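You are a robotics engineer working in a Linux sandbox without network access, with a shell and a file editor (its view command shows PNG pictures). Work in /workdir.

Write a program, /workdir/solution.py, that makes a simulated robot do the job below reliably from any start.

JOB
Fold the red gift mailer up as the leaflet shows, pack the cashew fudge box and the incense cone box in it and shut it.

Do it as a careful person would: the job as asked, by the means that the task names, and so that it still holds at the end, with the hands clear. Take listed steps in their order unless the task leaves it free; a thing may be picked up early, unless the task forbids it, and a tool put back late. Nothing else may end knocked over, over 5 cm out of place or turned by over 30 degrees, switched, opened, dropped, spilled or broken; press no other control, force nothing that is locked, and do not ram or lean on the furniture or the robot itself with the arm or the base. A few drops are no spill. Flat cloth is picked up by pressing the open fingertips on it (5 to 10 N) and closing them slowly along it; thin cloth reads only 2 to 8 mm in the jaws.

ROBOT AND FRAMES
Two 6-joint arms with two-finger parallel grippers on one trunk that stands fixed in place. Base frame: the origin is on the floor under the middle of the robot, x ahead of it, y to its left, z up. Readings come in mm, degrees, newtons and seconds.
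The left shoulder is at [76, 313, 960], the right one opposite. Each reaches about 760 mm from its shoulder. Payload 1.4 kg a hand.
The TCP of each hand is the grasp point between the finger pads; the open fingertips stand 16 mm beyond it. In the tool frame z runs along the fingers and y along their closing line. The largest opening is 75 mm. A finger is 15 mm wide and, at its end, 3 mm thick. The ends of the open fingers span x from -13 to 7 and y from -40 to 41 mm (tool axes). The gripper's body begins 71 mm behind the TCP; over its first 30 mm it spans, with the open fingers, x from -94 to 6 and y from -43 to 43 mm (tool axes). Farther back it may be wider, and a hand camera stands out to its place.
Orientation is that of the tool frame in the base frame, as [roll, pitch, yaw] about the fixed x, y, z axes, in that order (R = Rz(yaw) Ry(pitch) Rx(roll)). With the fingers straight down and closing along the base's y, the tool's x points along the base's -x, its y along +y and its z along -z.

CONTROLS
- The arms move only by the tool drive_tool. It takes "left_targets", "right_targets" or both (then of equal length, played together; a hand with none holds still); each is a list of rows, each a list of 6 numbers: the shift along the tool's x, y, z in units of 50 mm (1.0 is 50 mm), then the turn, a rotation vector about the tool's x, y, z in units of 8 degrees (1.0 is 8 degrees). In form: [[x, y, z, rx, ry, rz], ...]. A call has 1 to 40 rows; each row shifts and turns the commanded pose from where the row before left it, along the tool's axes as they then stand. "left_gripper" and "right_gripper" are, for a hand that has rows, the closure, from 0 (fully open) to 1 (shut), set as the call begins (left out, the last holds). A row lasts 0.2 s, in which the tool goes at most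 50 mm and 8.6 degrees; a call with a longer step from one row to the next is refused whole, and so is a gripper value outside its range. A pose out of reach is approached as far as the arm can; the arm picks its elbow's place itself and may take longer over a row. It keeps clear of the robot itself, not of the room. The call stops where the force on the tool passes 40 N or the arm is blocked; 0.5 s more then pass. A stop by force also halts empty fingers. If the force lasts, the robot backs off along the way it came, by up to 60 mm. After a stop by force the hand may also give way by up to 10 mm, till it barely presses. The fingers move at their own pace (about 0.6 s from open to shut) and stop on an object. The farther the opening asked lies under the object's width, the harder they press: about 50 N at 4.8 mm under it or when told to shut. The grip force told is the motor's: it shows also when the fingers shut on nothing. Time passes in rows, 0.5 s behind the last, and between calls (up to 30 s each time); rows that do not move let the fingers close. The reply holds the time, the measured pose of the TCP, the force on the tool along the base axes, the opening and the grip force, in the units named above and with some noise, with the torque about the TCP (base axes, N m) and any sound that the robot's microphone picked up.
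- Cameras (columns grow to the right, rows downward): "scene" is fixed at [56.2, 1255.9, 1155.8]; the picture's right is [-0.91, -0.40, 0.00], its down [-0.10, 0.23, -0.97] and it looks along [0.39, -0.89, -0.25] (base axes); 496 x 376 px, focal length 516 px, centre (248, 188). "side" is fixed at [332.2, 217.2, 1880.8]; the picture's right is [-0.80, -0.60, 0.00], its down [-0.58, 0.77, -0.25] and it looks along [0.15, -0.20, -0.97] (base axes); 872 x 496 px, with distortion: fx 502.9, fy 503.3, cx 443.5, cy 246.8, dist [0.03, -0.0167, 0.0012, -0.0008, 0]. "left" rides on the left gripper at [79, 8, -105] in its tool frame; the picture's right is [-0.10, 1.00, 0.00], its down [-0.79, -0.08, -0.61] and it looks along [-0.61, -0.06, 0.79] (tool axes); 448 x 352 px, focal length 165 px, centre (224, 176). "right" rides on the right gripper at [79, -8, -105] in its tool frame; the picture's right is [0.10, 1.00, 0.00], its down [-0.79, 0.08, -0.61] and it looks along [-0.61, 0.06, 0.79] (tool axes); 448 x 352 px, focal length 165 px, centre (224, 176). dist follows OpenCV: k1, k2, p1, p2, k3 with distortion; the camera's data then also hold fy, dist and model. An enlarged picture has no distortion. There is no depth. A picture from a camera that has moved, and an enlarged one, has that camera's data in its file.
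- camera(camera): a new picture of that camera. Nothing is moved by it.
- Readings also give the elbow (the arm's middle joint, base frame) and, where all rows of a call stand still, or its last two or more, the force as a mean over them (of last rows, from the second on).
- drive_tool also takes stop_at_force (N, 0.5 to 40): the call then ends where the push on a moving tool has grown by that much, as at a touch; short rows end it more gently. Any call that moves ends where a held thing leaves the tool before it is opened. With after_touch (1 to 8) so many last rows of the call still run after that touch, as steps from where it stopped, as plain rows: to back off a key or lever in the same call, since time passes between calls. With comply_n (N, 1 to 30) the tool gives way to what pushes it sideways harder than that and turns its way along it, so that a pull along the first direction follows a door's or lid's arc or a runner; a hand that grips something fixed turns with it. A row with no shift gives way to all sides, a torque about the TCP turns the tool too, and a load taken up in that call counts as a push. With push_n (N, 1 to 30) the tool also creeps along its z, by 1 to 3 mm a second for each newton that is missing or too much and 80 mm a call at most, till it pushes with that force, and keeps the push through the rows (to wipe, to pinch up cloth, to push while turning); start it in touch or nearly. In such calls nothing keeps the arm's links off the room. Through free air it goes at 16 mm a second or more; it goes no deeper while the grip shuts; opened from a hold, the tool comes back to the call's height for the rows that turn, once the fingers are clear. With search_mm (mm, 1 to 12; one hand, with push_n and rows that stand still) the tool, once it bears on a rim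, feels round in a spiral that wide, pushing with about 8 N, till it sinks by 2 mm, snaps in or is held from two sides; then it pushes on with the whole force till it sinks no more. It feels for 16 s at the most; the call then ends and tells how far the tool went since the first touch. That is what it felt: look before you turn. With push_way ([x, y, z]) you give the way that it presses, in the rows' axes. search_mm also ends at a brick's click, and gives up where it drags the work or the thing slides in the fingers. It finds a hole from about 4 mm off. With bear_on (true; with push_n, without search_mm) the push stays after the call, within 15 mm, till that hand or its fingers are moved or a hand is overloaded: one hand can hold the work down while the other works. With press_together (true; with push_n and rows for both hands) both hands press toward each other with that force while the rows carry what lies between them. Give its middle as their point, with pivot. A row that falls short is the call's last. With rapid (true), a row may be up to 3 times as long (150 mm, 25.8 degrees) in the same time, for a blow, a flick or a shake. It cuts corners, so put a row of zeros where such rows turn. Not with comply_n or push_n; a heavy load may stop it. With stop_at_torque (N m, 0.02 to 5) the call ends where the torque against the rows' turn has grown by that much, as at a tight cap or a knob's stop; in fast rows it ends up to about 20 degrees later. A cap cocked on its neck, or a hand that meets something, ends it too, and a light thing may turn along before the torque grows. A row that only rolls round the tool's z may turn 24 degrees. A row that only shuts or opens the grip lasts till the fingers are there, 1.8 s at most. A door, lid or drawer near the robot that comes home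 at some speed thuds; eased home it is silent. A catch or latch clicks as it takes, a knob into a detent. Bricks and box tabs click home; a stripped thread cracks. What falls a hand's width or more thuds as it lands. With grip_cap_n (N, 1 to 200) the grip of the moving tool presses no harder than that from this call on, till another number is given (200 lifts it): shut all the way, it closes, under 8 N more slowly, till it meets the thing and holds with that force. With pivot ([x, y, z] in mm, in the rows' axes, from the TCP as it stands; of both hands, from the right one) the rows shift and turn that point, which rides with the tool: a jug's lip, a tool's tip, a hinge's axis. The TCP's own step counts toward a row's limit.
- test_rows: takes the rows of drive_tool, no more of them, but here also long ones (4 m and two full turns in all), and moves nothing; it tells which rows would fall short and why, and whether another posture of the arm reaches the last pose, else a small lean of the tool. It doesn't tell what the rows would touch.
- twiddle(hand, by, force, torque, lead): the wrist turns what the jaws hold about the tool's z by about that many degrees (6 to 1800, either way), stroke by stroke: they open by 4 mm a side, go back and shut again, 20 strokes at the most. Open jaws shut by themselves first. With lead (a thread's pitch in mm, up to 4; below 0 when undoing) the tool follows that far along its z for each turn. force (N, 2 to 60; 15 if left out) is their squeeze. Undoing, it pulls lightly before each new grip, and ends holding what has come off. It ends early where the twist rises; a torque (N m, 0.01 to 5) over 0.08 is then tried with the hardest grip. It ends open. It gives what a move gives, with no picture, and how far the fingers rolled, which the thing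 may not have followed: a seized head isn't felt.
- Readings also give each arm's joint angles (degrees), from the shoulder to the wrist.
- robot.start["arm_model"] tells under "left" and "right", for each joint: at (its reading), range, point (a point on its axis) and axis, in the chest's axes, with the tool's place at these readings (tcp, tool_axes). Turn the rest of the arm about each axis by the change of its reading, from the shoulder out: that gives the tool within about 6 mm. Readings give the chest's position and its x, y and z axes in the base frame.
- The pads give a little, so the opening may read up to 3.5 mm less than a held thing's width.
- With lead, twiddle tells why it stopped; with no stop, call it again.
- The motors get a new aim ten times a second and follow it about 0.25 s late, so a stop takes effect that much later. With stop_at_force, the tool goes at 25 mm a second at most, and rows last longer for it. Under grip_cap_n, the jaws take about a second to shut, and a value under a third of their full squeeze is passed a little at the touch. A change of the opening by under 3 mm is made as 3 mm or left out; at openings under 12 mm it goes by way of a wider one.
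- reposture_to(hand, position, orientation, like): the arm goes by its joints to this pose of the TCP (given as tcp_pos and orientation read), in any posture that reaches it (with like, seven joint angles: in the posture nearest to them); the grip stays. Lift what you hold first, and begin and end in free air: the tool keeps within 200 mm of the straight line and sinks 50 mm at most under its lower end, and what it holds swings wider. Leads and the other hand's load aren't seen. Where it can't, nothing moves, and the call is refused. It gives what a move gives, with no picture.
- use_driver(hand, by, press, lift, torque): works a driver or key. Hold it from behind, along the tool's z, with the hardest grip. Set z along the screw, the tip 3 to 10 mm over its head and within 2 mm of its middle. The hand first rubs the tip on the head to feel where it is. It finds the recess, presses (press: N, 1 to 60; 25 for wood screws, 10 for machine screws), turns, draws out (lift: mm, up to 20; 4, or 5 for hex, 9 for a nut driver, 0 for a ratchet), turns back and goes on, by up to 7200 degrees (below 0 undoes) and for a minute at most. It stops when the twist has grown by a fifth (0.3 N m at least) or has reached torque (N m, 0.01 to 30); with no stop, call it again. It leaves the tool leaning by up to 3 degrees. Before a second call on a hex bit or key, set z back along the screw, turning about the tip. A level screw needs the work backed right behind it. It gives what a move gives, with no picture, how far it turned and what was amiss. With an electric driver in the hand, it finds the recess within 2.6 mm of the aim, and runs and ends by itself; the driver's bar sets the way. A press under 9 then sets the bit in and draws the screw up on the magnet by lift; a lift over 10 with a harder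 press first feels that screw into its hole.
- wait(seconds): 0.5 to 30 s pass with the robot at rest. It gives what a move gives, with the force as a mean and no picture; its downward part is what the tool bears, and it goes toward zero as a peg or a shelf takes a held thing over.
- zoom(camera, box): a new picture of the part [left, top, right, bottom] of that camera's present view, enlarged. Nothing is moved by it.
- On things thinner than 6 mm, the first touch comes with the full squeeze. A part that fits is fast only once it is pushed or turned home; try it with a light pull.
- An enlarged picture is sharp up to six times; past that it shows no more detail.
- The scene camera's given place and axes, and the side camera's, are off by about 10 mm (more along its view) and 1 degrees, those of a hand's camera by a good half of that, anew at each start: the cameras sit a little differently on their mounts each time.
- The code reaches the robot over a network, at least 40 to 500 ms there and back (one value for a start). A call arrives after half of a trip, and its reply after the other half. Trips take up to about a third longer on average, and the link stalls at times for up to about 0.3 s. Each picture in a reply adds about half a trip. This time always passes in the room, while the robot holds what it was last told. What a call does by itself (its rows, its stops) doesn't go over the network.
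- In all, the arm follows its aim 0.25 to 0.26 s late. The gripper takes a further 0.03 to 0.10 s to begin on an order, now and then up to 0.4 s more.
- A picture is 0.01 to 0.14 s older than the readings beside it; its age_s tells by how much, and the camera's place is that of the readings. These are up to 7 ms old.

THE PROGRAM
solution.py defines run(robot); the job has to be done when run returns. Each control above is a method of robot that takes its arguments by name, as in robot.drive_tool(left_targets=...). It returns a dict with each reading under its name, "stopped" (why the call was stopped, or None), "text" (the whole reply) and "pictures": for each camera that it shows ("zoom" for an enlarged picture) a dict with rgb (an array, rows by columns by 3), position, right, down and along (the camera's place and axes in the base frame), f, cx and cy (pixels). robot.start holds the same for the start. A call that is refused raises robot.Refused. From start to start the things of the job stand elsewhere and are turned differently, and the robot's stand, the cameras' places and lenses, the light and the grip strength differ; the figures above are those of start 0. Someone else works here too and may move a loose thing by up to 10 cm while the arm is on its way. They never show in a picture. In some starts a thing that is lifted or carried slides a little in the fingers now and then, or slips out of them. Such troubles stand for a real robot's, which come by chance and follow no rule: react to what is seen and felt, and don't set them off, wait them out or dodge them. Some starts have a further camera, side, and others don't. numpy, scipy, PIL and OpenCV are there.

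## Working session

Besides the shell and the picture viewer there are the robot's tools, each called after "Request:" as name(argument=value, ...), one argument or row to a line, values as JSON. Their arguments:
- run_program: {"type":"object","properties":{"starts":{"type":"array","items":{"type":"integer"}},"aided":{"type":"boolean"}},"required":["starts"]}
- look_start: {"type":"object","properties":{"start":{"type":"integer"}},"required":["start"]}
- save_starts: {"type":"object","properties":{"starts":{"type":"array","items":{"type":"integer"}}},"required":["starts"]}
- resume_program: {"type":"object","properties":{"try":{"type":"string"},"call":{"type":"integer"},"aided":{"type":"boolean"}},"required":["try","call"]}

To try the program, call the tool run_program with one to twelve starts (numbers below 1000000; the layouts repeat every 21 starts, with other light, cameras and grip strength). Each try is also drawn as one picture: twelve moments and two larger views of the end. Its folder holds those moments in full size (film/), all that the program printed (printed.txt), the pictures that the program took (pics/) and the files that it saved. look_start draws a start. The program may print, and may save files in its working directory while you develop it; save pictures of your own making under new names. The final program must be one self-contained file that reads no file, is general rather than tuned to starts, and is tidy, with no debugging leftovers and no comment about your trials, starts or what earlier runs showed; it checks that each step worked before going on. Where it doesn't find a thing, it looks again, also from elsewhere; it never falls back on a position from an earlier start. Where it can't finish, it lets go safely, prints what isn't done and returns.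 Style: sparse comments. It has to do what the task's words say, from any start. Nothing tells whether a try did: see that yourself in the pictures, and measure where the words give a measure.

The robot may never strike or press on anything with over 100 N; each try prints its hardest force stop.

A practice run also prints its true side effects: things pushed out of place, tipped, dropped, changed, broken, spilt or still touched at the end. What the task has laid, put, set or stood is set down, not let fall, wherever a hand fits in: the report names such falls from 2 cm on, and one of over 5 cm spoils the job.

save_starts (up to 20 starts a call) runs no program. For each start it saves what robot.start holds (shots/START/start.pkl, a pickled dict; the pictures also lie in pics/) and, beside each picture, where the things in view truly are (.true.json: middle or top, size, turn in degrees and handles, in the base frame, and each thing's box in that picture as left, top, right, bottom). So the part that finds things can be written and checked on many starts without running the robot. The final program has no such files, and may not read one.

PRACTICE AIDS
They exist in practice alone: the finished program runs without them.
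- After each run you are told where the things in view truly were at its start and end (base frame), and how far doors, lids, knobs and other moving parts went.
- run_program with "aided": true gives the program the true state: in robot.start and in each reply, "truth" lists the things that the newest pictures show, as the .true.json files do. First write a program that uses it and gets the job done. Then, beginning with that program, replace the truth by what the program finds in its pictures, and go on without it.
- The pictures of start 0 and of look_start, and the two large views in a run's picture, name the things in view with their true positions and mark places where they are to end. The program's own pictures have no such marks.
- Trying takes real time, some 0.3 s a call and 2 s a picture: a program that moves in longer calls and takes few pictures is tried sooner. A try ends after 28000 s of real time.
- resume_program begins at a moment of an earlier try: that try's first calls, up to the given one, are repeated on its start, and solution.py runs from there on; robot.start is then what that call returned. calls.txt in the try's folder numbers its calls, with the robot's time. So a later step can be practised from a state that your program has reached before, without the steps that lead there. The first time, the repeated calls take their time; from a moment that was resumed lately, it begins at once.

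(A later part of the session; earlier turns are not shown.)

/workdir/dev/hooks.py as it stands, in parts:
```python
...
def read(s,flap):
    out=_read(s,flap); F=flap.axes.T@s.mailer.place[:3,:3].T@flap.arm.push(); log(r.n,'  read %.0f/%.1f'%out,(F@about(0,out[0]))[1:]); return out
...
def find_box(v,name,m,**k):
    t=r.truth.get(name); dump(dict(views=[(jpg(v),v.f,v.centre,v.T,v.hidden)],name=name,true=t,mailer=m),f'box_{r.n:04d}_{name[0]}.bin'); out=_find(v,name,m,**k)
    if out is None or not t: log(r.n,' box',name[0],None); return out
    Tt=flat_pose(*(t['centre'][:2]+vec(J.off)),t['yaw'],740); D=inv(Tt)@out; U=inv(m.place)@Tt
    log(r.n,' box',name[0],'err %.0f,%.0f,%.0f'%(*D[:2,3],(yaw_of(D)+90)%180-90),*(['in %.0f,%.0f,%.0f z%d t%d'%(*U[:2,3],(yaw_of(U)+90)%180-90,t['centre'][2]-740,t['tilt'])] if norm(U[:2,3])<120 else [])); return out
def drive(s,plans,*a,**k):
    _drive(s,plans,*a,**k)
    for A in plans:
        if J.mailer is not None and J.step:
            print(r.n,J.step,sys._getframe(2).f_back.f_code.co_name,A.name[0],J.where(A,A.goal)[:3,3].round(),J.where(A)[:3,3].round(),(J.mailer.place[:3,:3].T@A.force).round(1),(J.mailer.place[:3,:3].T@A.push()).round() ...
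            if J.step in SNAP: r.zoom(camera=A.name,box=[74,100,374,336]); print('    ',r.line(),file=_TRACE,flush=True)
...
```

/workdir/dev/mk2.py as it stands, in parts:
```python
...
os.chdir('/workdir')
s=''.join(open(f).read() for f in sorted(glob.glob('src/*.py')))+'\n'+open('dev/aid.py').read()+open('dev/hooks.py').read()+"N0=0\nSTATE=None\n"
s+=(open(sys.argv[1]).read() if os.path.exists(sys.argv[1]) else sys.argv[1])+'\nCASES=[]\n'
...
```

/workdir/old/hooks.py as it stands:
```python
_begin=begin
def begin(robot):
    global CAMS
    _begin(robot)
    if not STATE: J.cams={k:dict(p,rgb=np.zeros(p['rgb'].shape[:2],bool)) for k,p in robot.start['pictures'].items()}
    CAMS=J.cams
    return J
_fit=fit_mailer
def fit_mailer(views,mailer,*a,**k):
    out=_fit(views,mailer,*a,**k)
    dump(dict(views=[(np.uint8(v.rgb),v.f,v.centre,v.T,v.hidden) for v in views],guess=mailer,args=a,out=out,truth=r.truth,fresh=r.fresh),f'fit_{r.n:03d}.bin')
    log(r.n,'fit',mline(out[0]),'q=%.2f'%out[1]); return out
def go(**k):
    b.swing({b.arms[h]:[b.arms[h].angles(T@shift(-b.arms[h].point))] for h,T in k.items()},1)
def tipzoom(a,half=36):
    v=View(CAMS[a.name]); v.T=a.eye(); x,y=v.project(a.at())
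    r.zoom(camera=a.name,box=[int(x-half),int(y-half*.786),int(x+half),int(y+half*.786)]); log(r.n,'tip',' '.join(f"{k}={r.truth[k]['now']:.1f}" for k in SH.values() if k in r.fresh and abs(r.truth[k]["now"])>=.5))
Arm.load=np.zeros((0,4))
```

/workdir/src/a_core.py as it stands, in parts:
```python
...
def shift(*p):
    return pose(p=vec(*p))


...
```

```bash
cd /workdir && sed -n 290,530p src/g_steps.py; cat dev/dry.py
```

```text
            self.set_down(name, lambda z: self.mailer.place @ self.berth(name, z) @ hold)
        except Failed:
            self.check_hold(name)
            self.travel(arm, inv(self.mailer.place) @ shift(0, 0, 45) @ place @ hold)
            self.set_down(name, lambda z: shift(0, 0, z / 2) @ place @ hold)
            raise
        if not self.is_packed(name):
            raise Failed("the box is not in the mailer")

    def berth(self, name, z):
        """A box's place in the mailer, z above where it is let go: the first at the back, the second before it."""
        size, u, v, floor, roll = GOODS[name], 8, 22, CARD, 22
        if name != FIRST:
            first = self.laid[FIRST]
            v, roll = np.clip(first[:, 1].min() - 25, -29, -23), -7
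            if first[:, 1].min() < -13:
                (u, v, _), floor, roll = np.clip(first.mean(0), (-25, -15, 0), (25, 2, 0)), CARD + GOODS[FIRST][2], 0
        middle = (u + 3 * max(z - 80, 0), np.interp(z, (0, 80, 90), (v, min(v, 10), -42)),
                  floor + z + size[1] / 2 * abs(sind(roll)) + size[2] / 2 * cosd(roll))
        return pose(about(0, roll), middle) @ shift(0, 0, -size[2] / 2)

    def is_packed(self, name):
        arm = self.right
        arm.opening, arm.point = 75, TIP
        for stop in (at((35, -72, 120), lean(-25, 0, -90)), at((50, -45, 150), lean(-30, -8, -70))):
            self.travel(arm, stop)
            place = find_box(take_view(self.body, arm), name, self.mailer, inside=True)
            if place is not None:
                self.laid[name] = carry(inv(self.mailer.place) @ place, CORNERS * GOODS[name])
                return True
        return False

    def seek(self, name):
        for turn in (0, 35, -30):
            self.park(self.right, turn)
            place = find_box(take_view(self.body, self.right), name, self.mailer)
            if place is None:
                place = spot_box(self.overviews()[::-1] + [take_view(self.body, self.left)], name, self.mailer)
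            if place is not None:
                return place
        raise Failed("the box is not to be seen")

    def best_hold(self, name, place, mailer):
        """The cost of the best way to take a box and to pack it, how to face the box and the hand's pose on it."""
        arm, (_, width, height), options = self.right, GOODS[name], []
        card, berths = cKDTree(mailer.dots()), mailer.place @ vec([self.berth(name, z) for z in (0, 80, 90)])

        def cost(poses, gap):
            arm.opening, arm.point = width + gap, TIP
            short = np.maximum(vec(4, 4, 16, 4, 4, 4) - room_in_joints(arm.angles(poses @ shift(-TIP))), 0).max()
            return crowding(arm, poses, card, self.table.z, []).sum() + 6 * short ** 2

        for tilt in (28, 22, 34, 40, 12):
            hold = pose(lean(-tilt, 0, 0), (-4, 0, height - 10.5))
            packing = cost(berths @ hold, 6) + abs(tilt - 27)
            for half, roll in np.ndindex(2, 3):
                turn, roll = about(2, 180 * half), 9 * roll - 9
                poses = shift([(0, 0, 0), (0, 0, 50)]) @ place @ pose(turn @ about(0, roll))
                taking = cost(poses @ hold, 23) + 25 * abs(roll)
                options.append((packing + 2 * taking, pose(turn @ about(0, roll)), hold))
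        return min(options, key=lambda option: option[0])

    def make_room(self, name, place):
        """Bring the mailer to where the right hand reaches it and has room to take the box."""
        spots = [self.table.spot(self.mailer, wish) for wish in FOR_PACKING] + [self.mailer.place]
        costs = [self.best_hold(name, place, Mailer(spot, self.mailer.folds))[0] for spot in spots]
        best = spots[np.argmin(costs + np.r_[[60] * len(FOR_PACKING), 0])]
        self.tow(self.right, (*best[:2, 3], yaw_of(best)), 12)
        self.unclamp()
        self.park(self.left, -25)

    def pick(self, name, place):
        """Take a box across its width; gives its place and the hand's pose on it."""
        arm = self.right
        for _ in range(5):
            before, (_, turn, hold) = place, self.best_hold(name, place, self.mailer)
            self.travel(arm, inv(self.mailer.place) @ shift(0, 0, 45) @ place @ turn @ hold)
            place = find_box(take_view(self.body, arm), name, self.mailer)
            place = self.seek(name) if place is None else place
            place = min(place, place @ flat_pose(0, 0, 180), key=lambda T: apart(T, before))
            if apart(place, before) < 25 and norm(arm.at() - place[:3, 3]) < 80:
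                break
        else:
            raise Failed("the box is not where it was seen")
        place = place @ turn
        for z in (25, 0):
            self.body.move(arm, shift(0, 0, z) @ place @ hold, step=8)
            self.body.settle(arm, 1.5, 3)
        self.body.grip(arm, 0, 8, grip_cap_n=12)
        balls = block(np.linspace(-0.4, 0.4, 5), (-0.27, 0.27), (0.25, 0.75)) * GOODS[name]
        arm.load = np.c_[carry(shift(TIP) @ inv(hold), balls), [12] * len(balls)]
        self.check_hold(name)
        return place, hold

    def check_hold(self, name):
        if not len(self.right.load) or abs(self.right.width - GOODS[name][1]) > 7:
            raise Failed("the box is not in the jaws")

    def set_down(self, name, above):
        arm = self.right
        self.check_hold(name)
        self.body.move(arm, above(80), above(8), step=8)
        self.body.settle(arm, 1.5, 3)
        self.body.move(arm, (above(0), -3 * EZ), step=3)
        arm.load = arm.load[:0]
        self.body.grip(arm, GOODS[name][1] + 6, 4, grip_cap_n=200)
        self.body.move(arm, above(80), above(90), step=9)

    def fold_wing(self, attempt, side):
        """Push a wing round, harder where it trails; the lid gives way toward the front under the push."""
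        arm, name = self.hand_of(side), "wing" + side
        self.tow(self.body.other(arm), FOR_WINGS[side])
        self.clamp(self.body.other(arm))
        flap, force = Flap(arm, self.mailer.folds, name, 170), 1.5
        angles = np.r_[-35, -30, np.linspace(0, 165 + 2 * attempt, 14)]
        arm.opening, arm.point = 0, TIP
        way = self.eased(arm, name, angles, [flap.polar(-35, 72, lean_at(name, -35), up=25)] + [
            flap.polar(a, 38, lean_at(name, a), 0.12, 1) for a in angles[1:]])
        self.travel(arm, way[0])
        self.move(arm, way[1][0])
        for angle, (T, across) in zip(angles[2:], way[2:]):
            for _ in range(4):
                goal = shift(0, LID_GIVE * min(force * across[1], 0), 0) @ T
                self.move(arm, (goal, force * across), step=6)
                lag = (goal - self.where(arm))[:3, 3] @ across
                force, before = np.clip(force + 0.2 * lag, 2, np.interp(angle, (60, 110), (8, 5))), force
                if lag < 4 or force == before:
                    break
        self.move(arm, (T, (3.5 + attempt) * across), rest=1)
        back = [T for a, (T, _) in zip(angles, way) if a > 50][::-1]
        self.move(arm, *back, back[-1] @ shift(0, 0, -40))

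    def fold_tuck(self, attempt):
        arm = self.left
        self.tow(arm, FOR_SHUTTING)
        self.unclamp()

        def hold(angle):
            return panel_poses(self.mailer.folds | {"tuck": angle})["tuck"] @ pose(
                facing((sind(48), -cosd(48), 0), -EY), (-15, 270, 0))

        start = self.mailer.folds["tuck"]
        self.pinch(arm, hold(start), 45, 60)
        self.move(arm, *[(hold(max(a, start)), vec(0, back, -8))
                         for a, back in ((0, 0), (25, 2.5), (50, 1.5), (80 + 5 * attempt, 1.5))], turn=4)
        self.move(arm, (hold(60), vec(0, 0.5, -6)), hold(44))
        self.let_go(arm, 30, 60)

    def on_lid(self, panel, reach, lid, bend, roll, press=0, off=0):
        T = panel_poses(self.mailer.folds | {"lid": lid, "tuck": bend})[panel]
        return at(carry(T, PANELS[panel][1] + (-15, reach, -2.5 - off)), about(0, -roll) @ lean(20, 0, 180), press * T[:3, 2])

    def tuck_in(self):
        """One finger bends the tuck in, the other pushes the lid; the hand carries both down."""
        arm, on, tuck = self.left, self.on_lid, self.mailer.folds["tuck"]

        def jaws(opening, finger):
            arm.opening, arm.point = opening, vec(6, finger * opening / 2, 16)

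        jaws(75, -1)
        self.approach((arm, on("tuck", 44, 0, tuck, 35, off=25)))
        self.follow(arm, on("tuck", 44, 0, tuck, 35), on("tuck", 42, 10, tuck + 6, 35, 2.5),
                    on("tuck", 40, 14, 68, 35, 5), on("tuck", 39, 10, 92, 35, 6), on("tuck", 39, 7, 110, 35, 5.5))
        jaws(49, -1)
        self.move(arm, on("tuck", 39, 7, 113, 35, 5.5), rest=2)
        self.follow(arm, *[(on("tuck", 39, lid, 116, max(42 - lid, -33))[0], vec(0, back, -down)) for lid, back, down in (
            (16, -0.5, 6), (26, -1.5, 6.5), (38, -0.5, 6), (50, 0.5, 5.5), (60, 1, 5), (68, 1, 4.5), (78, 0.5, 4.5))])
        jaws(49, 1)
        reach = norm(self.where(arm)[1:3, 3] - (61.5, 64.6))
        for opening, lid, roll in ((49, 76, -18), (58, 77, 0), (75, 78, 4)):
            jaws(opening, 1)
            self.move(arm, on("lid", reach, lid, 0, roll, 6.5), turn=4, rest=1)
        return reach

    def shut_lid(self, attempt):
        arm, lid = self.left, self.mailer.folds["lid"]
        if lid < 20:
            self.tow(arm, FOR_SHUTTING, within=35)
        if lid > 70:
            reach, arm.opening, arm.point = 105, 0, TIP
            self.approach((arm, self.on_lid("lid", reach, lid, 0, 0, off=40)))
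        else:
            self.unclamp()
            reach = self.tuck_in()
        self.move(arm, *[self.on_lid("lid", reach, 90, 0, 4, press) for press in (7, 14 + 2 * attempt)], step=4, rest=1)
        self.lift_off(arm)
        self.park(arm)

    def steps(self):
        """Title, action, the folds that should result, and the good and the bearable angle of the first."""
        yield "find the blank", self.survey
        yield "lay the blank ready", self.slide_blank
        yield "crease the front wall", self.crease_front, {"F": 19}, (11, 9)
        yield "crease the back wall", self.crease_back, {"B": 25}, (15, 12)
        yield "stand the back wall up", self.raise_back, {"B": 93, "earBL": -37, "earBR": -37}, (89, 80)
        yield "stand the front wall up", self.raise_front, {"F": 88, "earFL": -20, "earFR": -20}, (84, 76)
        for hand, side in (("right", "R"), ("left", "L")):
            for wall, name in (("back", "earB" + side), ("front", "earF" + side)):
                yield f"fold the {wall} {hand} ear in", partial(self.fold_ear, name=name), {name: 86}, (72, 60)
        for hand, side in (("right", "R"), ("left", "L")):
            yield f"fold the {hand} wall up", partial(self.crease_side, side=side), {"outer" + side: 41}, (28, 20)
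            yield (f"lock the {hand} wall", partial(self.roll_side, side=side),
                   {"outer" + side: 90, "top" + side: 80, "inner" + side: 99}, (82, 80))
        for name in GOODS:
            yield "pack the " + name, partial(self.pack, name=name)
        for hand, side in (("left", "L"), ("right", "R")):
            yield f"fold the {hand} wing", partial(self.fold_wing, side=side), {"wing" + side: 92}, (86, 78)
        yield "fold the tuck flap", self.fold_tuck, {"tuck": 39}, (28, 22)
        yield "shut the lid", self.shut_lid, {"lid": 90, "tuck": 89}, (86, 84)

    def carry_out(self, title, action, folds=(), least=()):
        def done(attempt):
            self.look(*folds)
            return folds and self.mailer.folds[next(iter(folds))] > np.interp(attempt, (0, 2), least)

        for attempt in range(ATTEMPTS):
            try:
                if attempt:
                    self.back_off()
                    if action != self.survey and done(attempt - 1):
                        return True
                action(attempt)
                self.mailer.folds.update(folds)
                if not folds or done(attempt):
                    return True
            except (Failed, self.body.robot.Refused) as trouble:
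                print(f"{title}: {trouble}")
        return False


def run(robot):
    job = Job(robot)
    steps = list(job.steps())
    while steps and job.carry_out(*steps[0]):
        steps.pop(0)
    job.back_off()
    if steps:
        print("Not done: " + ", ".join(step[0] for step in steps))
# dry.py layouts... [-v] : ideal robot, no physics; per step joint room and gaps. SHOW=step draws that step
import os,sys,pickle,traceback,glob,json,time
exec(compile(''.join(open(f).read() for f in sorted(glob.glob('/workdir/src/*.py'))),'solution','exec')); exec(open('/workdir/dev/geo.py').read())
V='-v' in sys.argv; IMS=[]; SHOW=eval(os.environ.get('SHOW','-1')); exec(os.environ.get('SET',''))
class Fake:
    class Refused(Exception): pass
    def __getattr__(s,n): return lambda **k:dict(s.start,text='clock',stopped=None)
MOV={1:[],2:['F','earF'],3:['B','earB','lid','wing','tuck'],4:['B','earB','lid','wing','tuck'],5:['F','earF'],6:['earBR'],7:['earFR'],8:['earBL'],9:['earFL'],12:['outerL','topL','innerL'],10:['outerR','topR','innerR'],11:['outerR','topR','innerR','earFR','earBR'],13:['outerL','topL','innerL','earFL','earBL'],16:['wingL'],17:['wingR'],18:['tuck'],19:['tuck','lid','wing']}
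def drive(s,plans,rest=0,**o):
    n=max(len(p) for p in plans.values()); w=[f.name for f in traceback.extract_stack()[::-1] if f.filename=='solution' and f.name not in('move','swing','track','pursue','follow','go')][0]; S['t']+=.2*(n+rest)+.8; S['n']+=1
    def note(k,v): S[k]=min(S.get(k,(999,)),v+(w,))
    for i in range(n):
        for a,p in plans.items():
            if p: a.q,a.force=p[min(i,len(p)-1)]; a.goal=a.sent=a.q; m=np.minimum(a.q-LOWEST,HIGHEST-a.q); note('room',(round(m.min()),a.name[0]+str(m.argmin()+1)))
        if i%3==0 or i==n-1:
            P=[arm_parts(x,x.q,x.opening) for x in s.arms.values()]; Q=P[a.side<0]; note('arms',armgap(*P)); note('beam',armgap(Q[:-1],[block((-75,156),(-400,400),(830,895))])[:2])
            note('table',min((round(p[:,2].min()-740),k) for k,p in zip(PN,Q) if k not in('f0','f1')))
            for k,(g,part) in gaps([p+1000*(x in('f0','f1')) for x,p in zip(PN,Q)],J.mailer.folds,J.mailer.place,12).items():
                if k!='table' and w!='tow' and not k.startswith(tuple(MOV.get(K,[]))): note('card',(g,a.name[0]+part,k))
    for a in plans:
        a.width=W if o.get('grip_cap_n')==12 or len(a.load) else max(a.opening,2.5); note('lag',(-round(abs(a.command(a.q,a.force)-a.q).max()),a.name[0]))
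    s.heard+='click'
    if K==SHOW: IMS.append(draw([arm_parts(x,x.q,x.opening) for x in s.arms.values()],J.mailer.folds,J.mailer.place,eye=eval(os.environ.get('EYE','(1,.1,.35)')),size=320))
Body.drive=drive
def look(s,*k):
    S['looks']+=1
    if PERT and sys._getframe(1).f_code.co_name in('tow','slide_blank'): s.mailer.place=s.mailer.place@flat_pose(*RNG.normal(size=3)*(4,4,1.5))
Bench.look=look; PERT=int(os.environ.get('PERT',0))
def find_box(v,name,m):
    global W
    W=GOODS[name][1]
    if name in IN: return m.place@shift(8,27 if name==FIRST else -25,3)
    return flat_pose(*T[name]['centre'][:2],T[name]['yaw'],743)
take_view=lambda *a:0; _sd=Job.set_down; Job.set_down=lambda s,n,a:(_sd(s,n,a),IN.add(n))
_bh=Job.best_hold; _pick=Job.pick
def pick(s,n,p):
    c,t,h=_bh(s,n,p,s.mailer)
    if V or c>130: print(lay,'pick cost %.0f tilt %.0f'%(c,np.degrees(np.arccos(-h[2,2]))),s.mailer.place[:2,3].round(),round(yaw_of(s.mailer.place)))
    return _pick(s,n,p)
Job.pick=pick; FROM=int(os.environ.get('FROM',1))
exec(open('/workdir/dev/dry_extra.py').read())
for lay in [int(a) for a in sys.argv[1:] if a.isdigit()]:
    Fake.start=pickle.load(open(f'/workdir/shots/{lay}/start.pkl','rb')); J=Job(Fake()); T={}
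    for f in glob.glob(f'/workdir/shots/{lay}/pics/*.true.json'): T|={t['name']:t for t in json.load(open(f))['things']}
    t=T['red gift mailer']; J.mailer=Mailer(flat_pose(*t['centre'][:2],t['yaw'],740)); J.table=Table([View(Fake.start['pictures']['side'])],J.mailer); J.table.edge={1:332,0:295,5:298}.get(lay%21,245)
    J.table.taken[:,:110]=0; J.table.mark_tray(*[vec(T[n]['centre']) for n in GOODS]); tot=0
    for a in J.body.arms.values(): a.q=a.goal=a.sent=PARK; a.adrift=False
    RNG=np.random.default_rng(PERT+100*lay); IN=set()
    for a in J.body.arms.values(): a.error=ERROR_MEAN+bool(PERT)*.7*ERROR_SPREAD*RNG.normal(size=30)
    for K,(title,step,*d) in list(enumerate(J.steps()))[1:int(os.environ.get('STOP',99))]:
        S=dict(t=0,n=0,looks=0)
        if K<FROM:
            J.mailer.folds.update(d[0] if d else {}); J.mailer=J.mailer.bent(**({"B":90,"F":90} if K>12 else {})); J.mailer.place=J.table.spot(J.mailer,FOR_WALLS if K<6 else FOR_ROLLING); IN|={FIRST} if K==14 else set(); J.laid=shift(0,27,0)[:3,3]+CORNERS*GOODS[FIRST]; continue
        try: step(0); J.mailer.folds.update(d[0] if d else {})
        except Failed as e: print(lay,K,'FAILED',e,[f'{f.name}:{f.lineno}' for f in traceback.extract_tb(sys.exc_info()[2])][1:]); break
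        bad={k:v for k,v in S.items() if isinstance(v,tuple) and v[0]<dict(room=0,arms=10,beam=8,table=6,card=-9,lag=-17)[k]}; tot+=S['t']
        if V or bad: print(lay,K,title,J.mailer.place[:2,3].round(),*(['%ds %dc %dl'%(S['t'],S['n'],S['looks'])] if V else []),*[f'{k}={v}'.replace("'",'').replace(' ','') for k,v in bad.items()])
    if V: print(lay,'total %ds'%tot)
if IMS: sheet(IMS[::len(IMS)//15+1],5)
```

```bash
cd /workdir && python3 - <<'E'
s=open('dev/hooks.py').read()
s=s.replace("""def drive(s,plans,*a,**k):
    _drive(s,plans,*a,**k)
    for A in plans:
""","""def drive(s,A,*a,**k):
    _drive(s,A,*a,**k)
    if 1:
""")
open('dev/hooks.py','w').write(s)
s=open('dev/dry.py').read()
s=s.replace("def drive(s,plans,rest=0,**o):\n","def drive(s,arm,plan=(),rest=0,**o):\n    plans={arm:list(plan)}\n")
s=s.replace("def find_box(v,name,m):","def find_box(v,name,m,inside=False):")
s=s.replace("J.laid=shift(0,27,0)[:3,3]+CORNERS*GOODS[FIRST]","J.laid={FIRST:shift(0,27,0)[:3,3]+CORNERS*GOODS[FIRST]}")
open('dev/dry.py','w').write(s)
E
grep -n "drive(" src/*.py | grep -v "def drive"; time python3 dev/dry.py 3 7 -v 2>&1 | tail -50
```

```text
src/b_arm.py:214:                        self.drive(other)
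src/b_arm.py:215:                    return self.drive(arm, plan[np.argmin([norm(q - arm.q) for q, _ in plan] + [np.inf]):], rest, fade, **options)
src/b_arm.py:239:        self.drive(arm, self.track(arm, way, step, turn), rest)
src/b_arm.py:244:            self.drive(arm, self.track(arm, [stop], step), fade=25)
src/b_arm.py:254:        self.drive(arm, [(q, np.zeros(3)) for q in rows])
src/b_arm.py:265:            self.drive(arm)
src/b_arm.py:269:        self.drive(arm, rest=rest, **options)
3 1 lay the blank ready [433. 188.] 21s 4c 2l
3 2 crease the front wall [433. 188.] 49s 17c 1l
3 3 crease the back wall [433. 188.] 40s 13c 1l
3 4 stand the back wall up [433. 188.] 51s 17c 1l
3 5 stand the front wall up [433. 188.] 55s 22c 1l
3 6 fold the back right ear in [377. 250.] 41s 19c 2l
3 7 fold the front right ear in [377. 250.] 27s 13c 0l
3 8 fold the back left ear in [377. 250.] 46s 22c 1l
3 9 fold the front left ear in [377. 250.] 25s 13c 0l
3 10 fold the right wall up [377. 250.] 43s 13c 2l
3 11 lock the right wall [400. 202.] 46s 21c 1l
3 12 fold the left wall up [400. 202.] 39s 13c 2l
3 13 lock the left wall [400. 202.] 32s 17c 0l
3 pick cost 37 tilt 28 [400. 202.] -92
3 14 pack the cashew fudge box [400. 202.] 48s 16c 1l
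3 pick cost 61 tilt 22 [390. 140.] -122
3 15 pack the incense cone box [390. 140.] 63s 20c 3l
3 16 fold the left wing [415. 195.] 46s 24c 2l
3 17 fold the right wing [415. 200.] 57s 27c 2l
3 18 fold the tuck flap [435. 200.] 35s 12c 2l
3 19 shut the lid [435. 200.] 41s 20c 1l
3 total 812s
7 1 lay the blank ready [433. 188.] 23s 4c 2l
7 2 crease the front wall [433. 188.] 49s 17c 1l
7 3 crease the back wall [433. 188.] 40s 13c 1l
7 4 stand the back wall up [433. 188.] 52s 17c 1l
7 5 stand the front wall up [433. 188.] 55s 22c 1l
7 6 fold the back right ear in [377. 289.] 42s 19c 2l
7 7 fold the front right ear in [377. 289.] 26s 13c 0l
7 8 fold the back left ear in [377. 289.] 52s 22c 1l
7 9 fold the front left ear in [377. 289.] 23s 13c 0l
7 10 fold the right wall up [377. 289.] 43s 13c 2l
7 11 lock the right wall [400. 202.] 48s 21c 1l
7 12 fold the left wall up [400. 202.] 39s 13c 2l
7 13 lock the left wall [400. 202.] 32s 17c 0l
7 pick cost 37 tilt 28 [400. 202.] -92
7 14 pack the cashew fudge box [400. 202.] 46s 16c 1l
7 pick cost 64 tilt 28 [382. 171.] -120
7 15 pack the incense cone box [382. 171.] 65s 20c 3l
7 16 fold the left wing [415. 195.] 46s 24c 2l
7 17 fold the right wing [415. 200.] 58s 27c 2l
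7 18 fold the tuck flap [435. 200.] 36s 12c 2l
7 19 shut the lid [435. 200.] 41s 20c 1l
7 total 824s
real	0m52.332s
user	0m50.984s
sys	0m1.415s
```

```bash
cd /workdir && cat src/c_shape.py src/c_space.py; cat dev/mk.py; cat dev/aid.py
```

```text
# ------------------------------------------------------------------ shapes

CARD = 3.0
SIDES = {"L": -1, "R": 1}
WALLS = {"F": -1, "B": 1}
LOCKED = {"outer": 90, "top": 81, "inner": 99, "earF": 90, "earB": 90}


def cut_blank():
    """Panels as (parent, hinge point, hinge axis, outline); x runs along the box and y toward the lid."""
    def mirrored(half):
        return half + [(-x, y) for x, y in half[::-1]]

    ear = [(100.5, 65.3), (154, 65.3), (157.8, 69), (157.8, 106.3), (133, 120.3), (100.5, 122.3)]
    wing = [(92.8, 127.6), (100.2, 128.3), (109.5, 131.9), (118.5, 138.7), (128.5, 149.3), (138.6, 164.1),
            (146.3, 177.8), (146.3, 218.3), (92.8, 237.3)]
    cuts = {
        "base": (None, (0, 0), (1, 0), mirrored([(103.2, -61.5), (103.2, 61.5)])),
        "F": ("base", (0, -61.5), (-1, 0),
              mirrored([(3, -114.5), (8, -118), (10.5, -124.5), (100.5, -124.5), (100.5, -61.5)])),
        "B": ("base", (0, 61.5), (1, 0), mirrored([(100.5, 61.5), (100.5, 124.6)])),
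        "lid": ("B", (0, 124.6), (1, 0), mirrored([(92.8, 124.6), (92.8, 244.1)])),
        "tuck": ("lid", (0, 244.1), (1, 0),
                 mirrored([(87.8, 244.1), (87.8, 279), (86.2, 287.4), (81.4, 294.4), (74.4, 299.2), (66, 300.8)]))}
    for n, s in SIDES.items():
        for name, parent, hinge, outline in (
                ("earF", "F", 99.9, vec(ear) * (1, -1)), ("earB", "B", 99.9, ear), ("wing", "lid", 92, wing),
                ("outer", "base", 103.2, [(103.2, -62), (166.3, -63), (166.3, 63), (103.2, 62)]),
                ("top", "outer" + n, 166.3, [(166.3, -59), (173.2, -58.7), (173.2, 58.7), (166.3, 59)]),
                ("inner", "top" + n, 173.2, [(173.2, -58.7), (234.8, -56), (234.8, 56), (173.2, 58.7)])):
            cuts[name + n] = (parent, (s * hinge, 0), (0, -s), vec(outline) * (s, 1))
    panels = {}
    for name, (parent, hinge, axis, outline) in cuts.items():
        outline = vec(outline)
        outline = outline[::int(np.sign(cv2.contourArea(np.float32(outline), True)))]
        panels[name] = (parent, vec(*hinge, 0), vec(*axis, 0), np.c_[outline, np.zeros(len(outline))])
    return panels


PANELS = cut_blank()
CREASES = list(PANELS)[1:]


def panel_poses(folds, place=np.eye(4)):
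    poses = {None: place @ shift(0, 0, CARD / 2)}
    for name, (parent, hinge, axis, _) in PANELS.items():
        R = about(int(axis[1] != 0), axis.sum() * folds.get(name, 0))
        poses[name] = poses[parent] @ pose(R, hinge - R @ hinge)
    return poses


def block(xs, ys, zs):
    return vec([(x, y, z) for x in xs for y in ys for z in zs])


def rod(a, b, radius):
    R = facing(b - a, (.3, .5, .8))
    ring = radius * about(2, np.arange(0, 360, 45))[:, :, 0] @ R.T
    return np.r_[a + ring, b + ring]


def hand_parts(opening):
    """Corners of the convex parts of a hand, in the tool's frame."""
    cuts = [(16, -7, 3), (-6, -25, 5.5), (-27, -50, 13), (-46, -96, 22), (-65, -96, 23)]
    parts = [np.concatenate([block((x, 7), (s * opening / 2, s * (opening / 2 + y)), [z]) for z, x, y in pair])
             for s in (-1, 1) for pair in zip(cuts, cuts[1:])]
    return parts + [block((-95, 7), (-43, 43), (-60, -82)), block((-93, -70), (-15, 15), (-82, -104)),
                    block((-15, 70), (-12, 12), (-124, -110)), block((68, 102), (-20, 20), (-133, -96))]


def arm_parts(arm, q, opening):
    T = arm.tool(q)
    ideal, P, X = arm.chain(q)
    wrist = carry(T, WRIST)
    swivel = T[:3, :3] @ ideal[:3, :3].T @ X[4] * arm.side
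    return [carry(T, part) for part in hand_parts(opening)] + [
        rod(carry(T, (-44, 0, -82)), carry(T, (-44, 0, -195)), 31), rod(wrist + 30 * swivel, wrist + 98 * swivel, 35),
        rod(wrist + 45 * swivel, P[3], 28), rod(P[3] - 36 * X[3], P[3] + 36 * X[3], 35),
        rod(P[3], P[2] + 60 * np.cross(unit(P[3] - P[2]), X[2]), 32), rod(P[2], P[1], 42)]


# -------------------------------------------------------------- free space

def panel_dots(outline, cell=5):
    (x0, y0, _), (x1, y1, _) = outline.min(0), outline.max(0)
    inside = [(x, y, 0) for x in np.arange(x0, x1, cell) for y in np.arange(y0, y1, cell)
              if cv2.pointPolygonTest(np.float32(outline[:, :2]), (x, y), False) > 0]
    rim = [np.linspace(a, b, int(norm(b - a) / cell) + 2)[1:] for a, b in zip(outline, np.roll(outline, -1, 0))]
    return np.concatenate([inside] + rim)


PANEL_DOTS = {name: panel_dots(panel[3]) for name, panel in PANELS.items()}
BEAM = vec([(-80, -405, 700), (157, 405, 895)])


def hand_balls(opening):
    """Balls (x, y, z, radius) that cover a hand, in the tool's frame."""
    fingers = [(13, -8, 3, 3.5), (4, -17, 4.5, 5), (-7, -26, 6, 6), (-19, -41, 10, 7.5), (-33, -64, 16, 10),
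               (-51, -96, 22, 13)]
    balls = [(x, s * (opening + thick) / 2, z, r) for z, back, thick, r in fingers for s in (-1, 1)
             for x in np.linspace(back + r, 8 - r, int((7 - back) / r / 1.5) + 1)]
    balls += [(x, y, -71, 14) for x in np.linspace(-83, -5, 5) for y in (-31, 0, 31)]
    balls += [(x, 0, -117, 13) for x in (0, 18, 36, 54)] + [(-44, 0, z, 33) for z in (-110, -140, -170)]
    return vec(balls + [(85, 0, -115, 27), (-80, 0, -93, 17)])


def arm_balls(arm, q):
    """Centres and radii of balls that cover an arm, for one posture or many."""
    T, P, X = arm.chain(q + arm.slack(q, 0, arm.error))
    P, X = np.moveaxis(P, -2, 0), np.moveaxis(X, -2, 0)
    hand = np.r_[hand_balls(arm.width if len(arm.load) else arm.opening), arm.load]
    swivel = arm.side * X[4]
    rods = [(P[4] + 45 * swivel, P[4] + 72 * swivel, 38, 2), (P[4] + 45 * swivel, P[3], 28, 3),
            (P[3] - 14 * X[3], P[3] + 14 * X[3], 39, 2), (P[2], (P[1] + P[2]) / 2, 45, 4),
            (P[3], P[2] + 60 * np.cross(unit(P[3] - P[2]), X[2]), 34, 8)]
    links = np.concatenate([np.linspace(a, b, n, axis=-2) for a, b, _, n in rods], -2)
    centres = np.concatenate([hand[:, :3] @ np.swapaxes(T[..., :3, :3], -1, -2) + T[..., None, :3, 3], links], -2)
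    return carry(arm.footing(arm.error), centres), np.r_[hand[:, 3], [r for _, _, r, n in rods for _ in range(n)]]


class Space:
    """How far an arm stays from the trunk, the table, given dots and the other arm in given postures."""

    CELL = 8
    FAR = 675
    RNG = np.random.default_rng(0)

    def __init__(self, arm, table, dots, other=None, postures=()):
        self.arm, self.table = arm, table
        self.corner = vec(-40, -640, table - 16)
        cells = np.float32(self.corner) + self.CELL * np.moveaxis(np.indices((100, 180, 70), np.float32), 0, -1)
        free = np.ones(cells.shape[:3], bool)
        free[self.index(np.r_[dots, [self.corner]], free)] = False
        for q in postures:
            for centre, radius in zip(*arm_balls(other, q)):
                near = tuple(slice(max(i - 7, 0), i + 8) for i in self.index(centre, free))
                free[near] &= norm(cells[near] - centre) > radius + 14
        self.field = distance_transform_edt(free, self.CELL)

    def index(self, P, grid):
        cell = np.clip(np.rint((P - self.corner) / self.CELL), 0, vec(grid.shape) - 1)
        return tuple(np.moveaxis(cell.astype(int), -1, 0))

    def distance(self, P):
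        trunk = norm(P - np.clip(P, *BEAM)) - 8
        return np.minimum(self.field[self.index(P, self.field)], np.minimum(trunk, self.FAR - P[..., 0]))

    def clearance(self, q):
        P, radius = arm_balls(self.arm, q)
        return (np.minimum(self.distance(P), P[..., 2] - self.table - 22) - radius).min(-1)

    def route(self, start, end, margin=24):
        """A short way through the joints' space, low where the hand is laden, as a list of stops."""
        size, parts = vec(8, 7, 6, 4, 3, 1.5), sind(np.linspace(4, 86, 19)[:, None]) ** 2
        ends = self.clearance(vec(start, end)) - 4
        best, via = np.inf, np.linspace(start, end, 4)[1:3]
        for spread in (0, 50, 120, 200, 120, 60, 200, 100, 40, 25):
            jump = self.RNG.normal(size=(80, 1, 6)) + 0.6 * self.RNG.normal(size=(80, 2, 6))
            vias = np.clip(via + spread * jump[:80 if spread else 1] / size, LOWEST + 2, HIGHEST - 2)
            stops = np.concatenate([0 * vias[:, :1] + start, vias, 0 * vias[:, :1] + end], 1)
            q = (stops[:, :-1, None] + parts * np.diff(stops, axis=1)[:, :, None]).reshape(len(stops), -1, 6)
            need = np.minimum(ends[0] + 0.1 * norm((q - start) * size), ends[1] + 0.1 * norm((q - end) * size))
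            lack = np.maximum(np.minimum(need, margin) - self.clearance(q), 0)
            cost = norm(np.diff(stops, axis=1) * size).sum(1) + 60 * lack.max(1) + 10 * lack.sum(1)
            if len(self.arm.load):
                cost += 4 * self.arm.chain(q)[0][..., 2, 3].max(1)
            k = cost.argmin()
            if cost[k] < best:
                best, via, worst = cost[k], vias[k], lack[k].max()
            if worst == 0 and spread < 100:
                break
        if worst > 0.7 * margin:
            raise Failed(f"no free way for the {self.arm.name} arm")
        return [*via, end]


def crowding(arm, T, card, table, others):
    """How much room the arm lacks with its working point at the poses T; only the fingertips may touch."""
    q = arm.angles(T @ shift(-arm.point))
    P, radius = arm_balls(arm, q)
    wish = radius + np.interp(radius, (3.5, 5, 6, 10, 14), (-9, -1, 2.5, 8, 13))
    lacks = [wish + CARD / 2 - card.query(P, distance_upper_bound=62)[0], 1.3 * (wish + table - P[..., 2] + 4 * (radius > 7)),
             0.7 * (radius + 24 - norm(P - np.clip(P, *BEAM))),
             1.3 * (vec(10, 10, 20, 12, 10, 10) - room_in_joints(q))]
    lacks += [0.6 * (radius + size + 30 - tree.query(P, distance_upper_bound=125)[0]) for size, tree in others]
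    return sum(np.maximum(lack.max(-1), 0) ** 2 for lack in lacks)


def ease(arm, poses, mailers, other, postures, freedom=30):
    """Turn the hand away from the wished poses, smoothly and as little as gives it room."""
    rng = np.random.default_rng(0)
    cards = [cKDTree(mailer.dots()) for mailer in mailers]
    P, radius = arm_balls(other, vec(postures))
    others = [(size, cKDTree(P[:, (radius > low) & (radius <= high)].reshape(-1, 3)))
              for low, size, high in ((0, 7, 10), (10, 14, 20), (20, 31, 33), (33, 38, 99))]
    wished = vec(poses)[:, None]
    turns = np.zeros((len(poses), 3))
    for spread in freedom * vec(1, 0.45, 0.2):
        tries = turns[:, None] + unit(rng.normal(size=(160, 3))) * np.linspace(0, 1, 160)[:, None] ** 0.45 * spread
        choices = wished @ pose(rot(tries.reshape(-1, 3)).reshape(len(poses), -1, 3, 3))
        total, before = np.zeros(1), []
        for i, card in enumerate(cards):
            steps = total + (norm(tries[i, :, None] - tries[i - 1]) / 6) ** 2 * (i > 0)
            before.append(steps.argmin(1))
            total = (steps.min(1) + (norm(tries[i]) / 10) ** 2
                     + crowding(arm, choices[i], card, mailers[i].place[2, 3], others))
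        picks = [total.argmin()]
        for links in before[:0:-1]:
            picks.insert(0, links[picks[0]])
        turns = tries[range(len(picks)), picks]
    return choices[range(len(picks)), picks]
# mk.py 'CODE or file' [RUN STEP] : build a dev solution.py (optionally resuming a checkpoint; RUN like 080_start3)
import sys,glob,base64,re,json,os
os.chdir('/workdir')
s=''.join(open(f).read() for f in sorted(glob.glob('src/*.py')))+'\n'+open('dev/aid.py').read()+open('dev/hooks.py').read()
if len(sys.argv)>2:
    f=sorted(glob.glob(f'runs/{sys.argv[2]}/ck_{sys.argv[3]}_*.bin'))[-1]; n=int(f[:-4].split('_')[-1]); d=os.path.dirname(f)
    s+=f"N0={n}\nSTATE='{base64.b64encode(open(f,'rb').read()).decode()}'\n"; print('resume',d[5:],n)
else: s+="N0=0\nSTATE=None\n"
open('solution.py','w').write(s+(open(sys.argv[1]).read() if os.path.exists(sys.argv[1]) else sys.argv[1]+'\n'))
import pickle, time
np.set_printoptions(precision=1, suppress=True, linewidth=220)
SH={'front wall':'F','back wall':'B','lid':'lid','tuck flap':'tuck','left lid wing':'wingL','right lid wing':'wingR','left front ear':'earFL','right front ear':'earFR','left back ear':'earBL','right back ear':'earBR','left outer wall':'outerL','right outer wall':'outerR','left wall top':'topL','right wall top':'topR','left inner wall':'innerL','right inner wall':'innerR'}
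class Spy:
    def __init__(s,robot,n=0): s.r=robot; s.start=robot.start; s.Refused=robot.Refused; s.n=n; s.truth={}; s.fresh=set(); s.seen=set(); s.note(robot.start); s.t0=time.time()
    def note(s,r):
        s.fresh=set()
        for t in r.get('truth') or []:
            k=SH.get(t['name'][16:],t['name']); s.truth[k]=t; s.fresh.add(k); s.seen.add(k)
    def __getattr__(s,name):
        def f(**k):
            r=getattr(s.r,name)(**k); s.n+=1; s.note(r)
            if name in('drive_tool','reposture_to','wait'):
                odd=[l for l in r['text'].split('\n') if not l.startswith(('clock','left_','right_','chest','stops so far','left joints','right joints'))]
                if odd: log('  !!',s.n,odd)
            return r
        return f
    def mailer(s):
        t=s.truth['red gift mailer']; return flat_pose(*t['centre'][:2],t['yaw'],740)
    def line(s,keys=None):
        if 'red gift mailer' not in s.truth: return ''
        t=s.truth['red gift mailer']
        return f"M{[int(x) for x in t['centre']]} {t['yaw']:.0f} t{t['tilt']} "+' '.join(f"{k}={s.truth[k]['now']:.0f}"+('' if k in s.fresh else '?') for k in SH.values() if k in s.truth and (k in keys if keys else abs(s.truth[k]['now'])>=1))
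_LOG=open('log.txt','w')
def log(*a): print(*a,file=_LOG,flush=True)
def zoom_at(robot,c,name,P,half):
    d=vec(P)-c['position']; z=d@c['along']
    x=c['cx']+c['f']*(d@c['right'])/z; y=c['cy']+c['f']*(d@c['down'])/z; H,W=c['rgb'].shape[:2]
    b=min(half*c['f']/z,H/2); a=b*W/H
    x=np.clip(x,a,W-a); y=np.clip(y,b,H-b)
    return robot.zoom(camera=name,box=[int(x-a),int(y-b),int(x+a),int(y+b)])
import io, base64, zlib
class _Pk(pickle.Pickler):
    def persistent_id(s,o):
        if isinstance(o,Spy): return '@robot'
        if isinstance(o,type) and o.__module__==Failed.__module__ and globals().get(o.__name__) is o: return o.__name__
class _Un(pickle.Unpickler):
    def persistent_load(s,n): return s.robot if n=='@robot' else globals()[n]
def dump(o,name):
    f=io.BytesIO(); _Pk(f).dump(o); open(name,'wb').write(zlib.compress(f.getvalue(),1))
def undump(data,robot=None):
    u=_Un(io.BytesIO(zlib.decompress(data))); u.robot=robot; return u.load()
def ck(tag):
    dump(J,f'ck_{tag}_{r.n}.bin'); log('== ck',tag,r.n,f'{time.time()-r.t0:.0f}s')
def begin(robot):
    global r,J,b,L,R
    r=Spy(robot,N0)
    J=undump(base64.b64decode(STATE),r) if STATE else Job(r)
    b=J.body; L,R=b.left,b.right
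    if STATE: b.read(robot.start)
    return J
def sh(a,tag=''):
    M=J.mailer.place
    log(r.n,tag,a.name[0],carry(inv(M),carry(a.tool(a.goal),a.point)),carry(inv(M),a.at()),'F',M[:3,:3].T@a.push(),'w',a.width)
def snap(u=0,v=0,h=40,half=170,cam='scene'):
    zoom_at(r,CAMS[cam],cam,carry(J.mailer.place,(u,v,h)),half); log(r.n,'snap',' '.join(f"{k}={r.truth[k]['now']:.0f}" for k in SH.values() if k in r.fresh and abs(r.truth[k]["now"])>=.5))
def mline(m):
    return f"{m.place[:3,3]} {yaw_of(m.place):.1f} "+' '.join(f'{k}={v:.0f}' for k,v in m.folds.items() if abs(v)>=1.5)
def show(*a,**k): pass
def dbg(*a): pass
```

```bash
cd /workdir && python3 dev/mk.py 'TRIES=3' && python3 -c "import ast;ast.parse(open('solution.py').read())" && cp -r src old/src_085 && cat dev/sum.py dev/tr.sh dev/snap.sh dev/lib.py
```

```text
# sum.py RUNGLOB [from to] : compact logs
import sys,glob,re
a,b=(list(map(int,sys.argv[2:]))+[0,0])[:2]
for d in sorted(glob.glob('/workdir/runs/'+sys.argv[1]+'*')):
    out=[d[14:]+':']; k=-1
    for l in open(d+'/log.txt'):
        w=l.split()
        if w[0]=='==': k=int(w[1]); out.append(('\n' if a<=k<b else '')+f'#{k}'); continue
        if a<=k<b: out.append('| '+' '.join(w).replace('[ ','[').replace('. ',' ')[:150])
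        elif 'look' in w[:2] and (len(w)>5 or int(w[4][1:])<62 or k>1 and int(w[3][1:])>30): out.append(' '.join((w[3:5] if int(w[4][1:])<62 or int(w[3][1:])>30 else [])+w[5:]).replace('ear',''))
        elif re.search('FAILED|GAVE|END|!!|BACKOFF',l): out.append('<'+' '.join(w)[:110]+'>')
    print(*out)
#!/bin/bash
# tr.sh RUN from to
awk -v a=$2 -v b=$3 '($1>=a&&$1<=b){p=1;print;next} /^ /{if(p)print;next} {p=0}' /workdir/runs/$1/trace.txt | tr -s ' ' | sed 's/\. / /g; s/\.\]/]/g; s/\[ /[/g; s/ \]/]/g; s/-0\([] ]\)/0\1/g' | cut -c1-170
#!/bin/bash
# snap.sh RUN a b KEYS(regex) : trace with true angles
/workdir/dev/tr.sh $1 $2 $3 >/dev/null; python3 - "$@" <<'P'
import sys,re
run,a,b,keys=sys.argv[1:5]; p=0
for l in open(f'/workdir/runs/{run}/trace.txt'):
    if l[0]!=' ':
        p=int(a)<=int(l.split()[0])<=int(b)
        if p: g=[' '.join('%g'%(float(x)+0) for x in s.split()) for s in re.findall(r'\[(.*?)\]',l)]; print('\n'+l.split()[0],l.split()[3],'|'.join(g),end=' ')
    elif p: print(*re.findall(r' (t[\d.]+|(?:%s)=\S+)'%keys,l),end='')
P
import glob,os
for _f in sorted(glob.glob('/workdir/src/*.py'))+['/workdir/dev/geo.py']: exec(compile(open(_f).read(),_f,'exec'))
exec(open('/workdir/dev/aid.py').read().replace("open('log.txt','w')","None"))
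L,R=arms()
def load(p):
    return undump(open(sorted(glob.glob('/workdir/runs/'+p))[-1],'rb').read())
def unview(t):
    v=View.__new__(View); j,v.f,v.centre,v.T,v.hidden=t; v.rgb=np.float32(cv2.imdecode(j,1)); return v
def overlay(v,ms,size=330,crop=True,gain=1):
    im=np.uint8(np.clip(v.rgb[...,::-1]*gain,0,255)); xy=v.project(ms[0].dots()); H,W=im.shape[:2]
    xy=np.clip(xy,0,(W,H)); c=(xy.min(0)+xy.max(0))/2; h=max(np.ptp(xy,axis=0).max()/2+12,40); k=size/2/h
    A=np.array([[k,0,size/2-k*c[0]],[0,k,size/2-k*c[1]]]); im=cv2.warpAffine(im,A,(size,size),flags=cv2.INTER_CUBIC)
    hid=cv2.warpAffine(v.hidden,A,(size,size)); cv2.drawContours(im,cv2.findContours(hid,cv2.RETR_LIST,1)[0],-1,(255,128,0),1)
    for m,col in zip(ms[1:],((0,255,0),(0,255,255))):
        for n,T in m.poses().items():
            if n:
                P=carry(T,PANELS[n][3])
                if (carry(inv(v.T),P)[:,2]>5).all(): cv2.polylines(im,[np.int32(8*(v.project(P)*k+A[:,2]))],True,col,1,cv2.LINE_AA,3)
    return im
```

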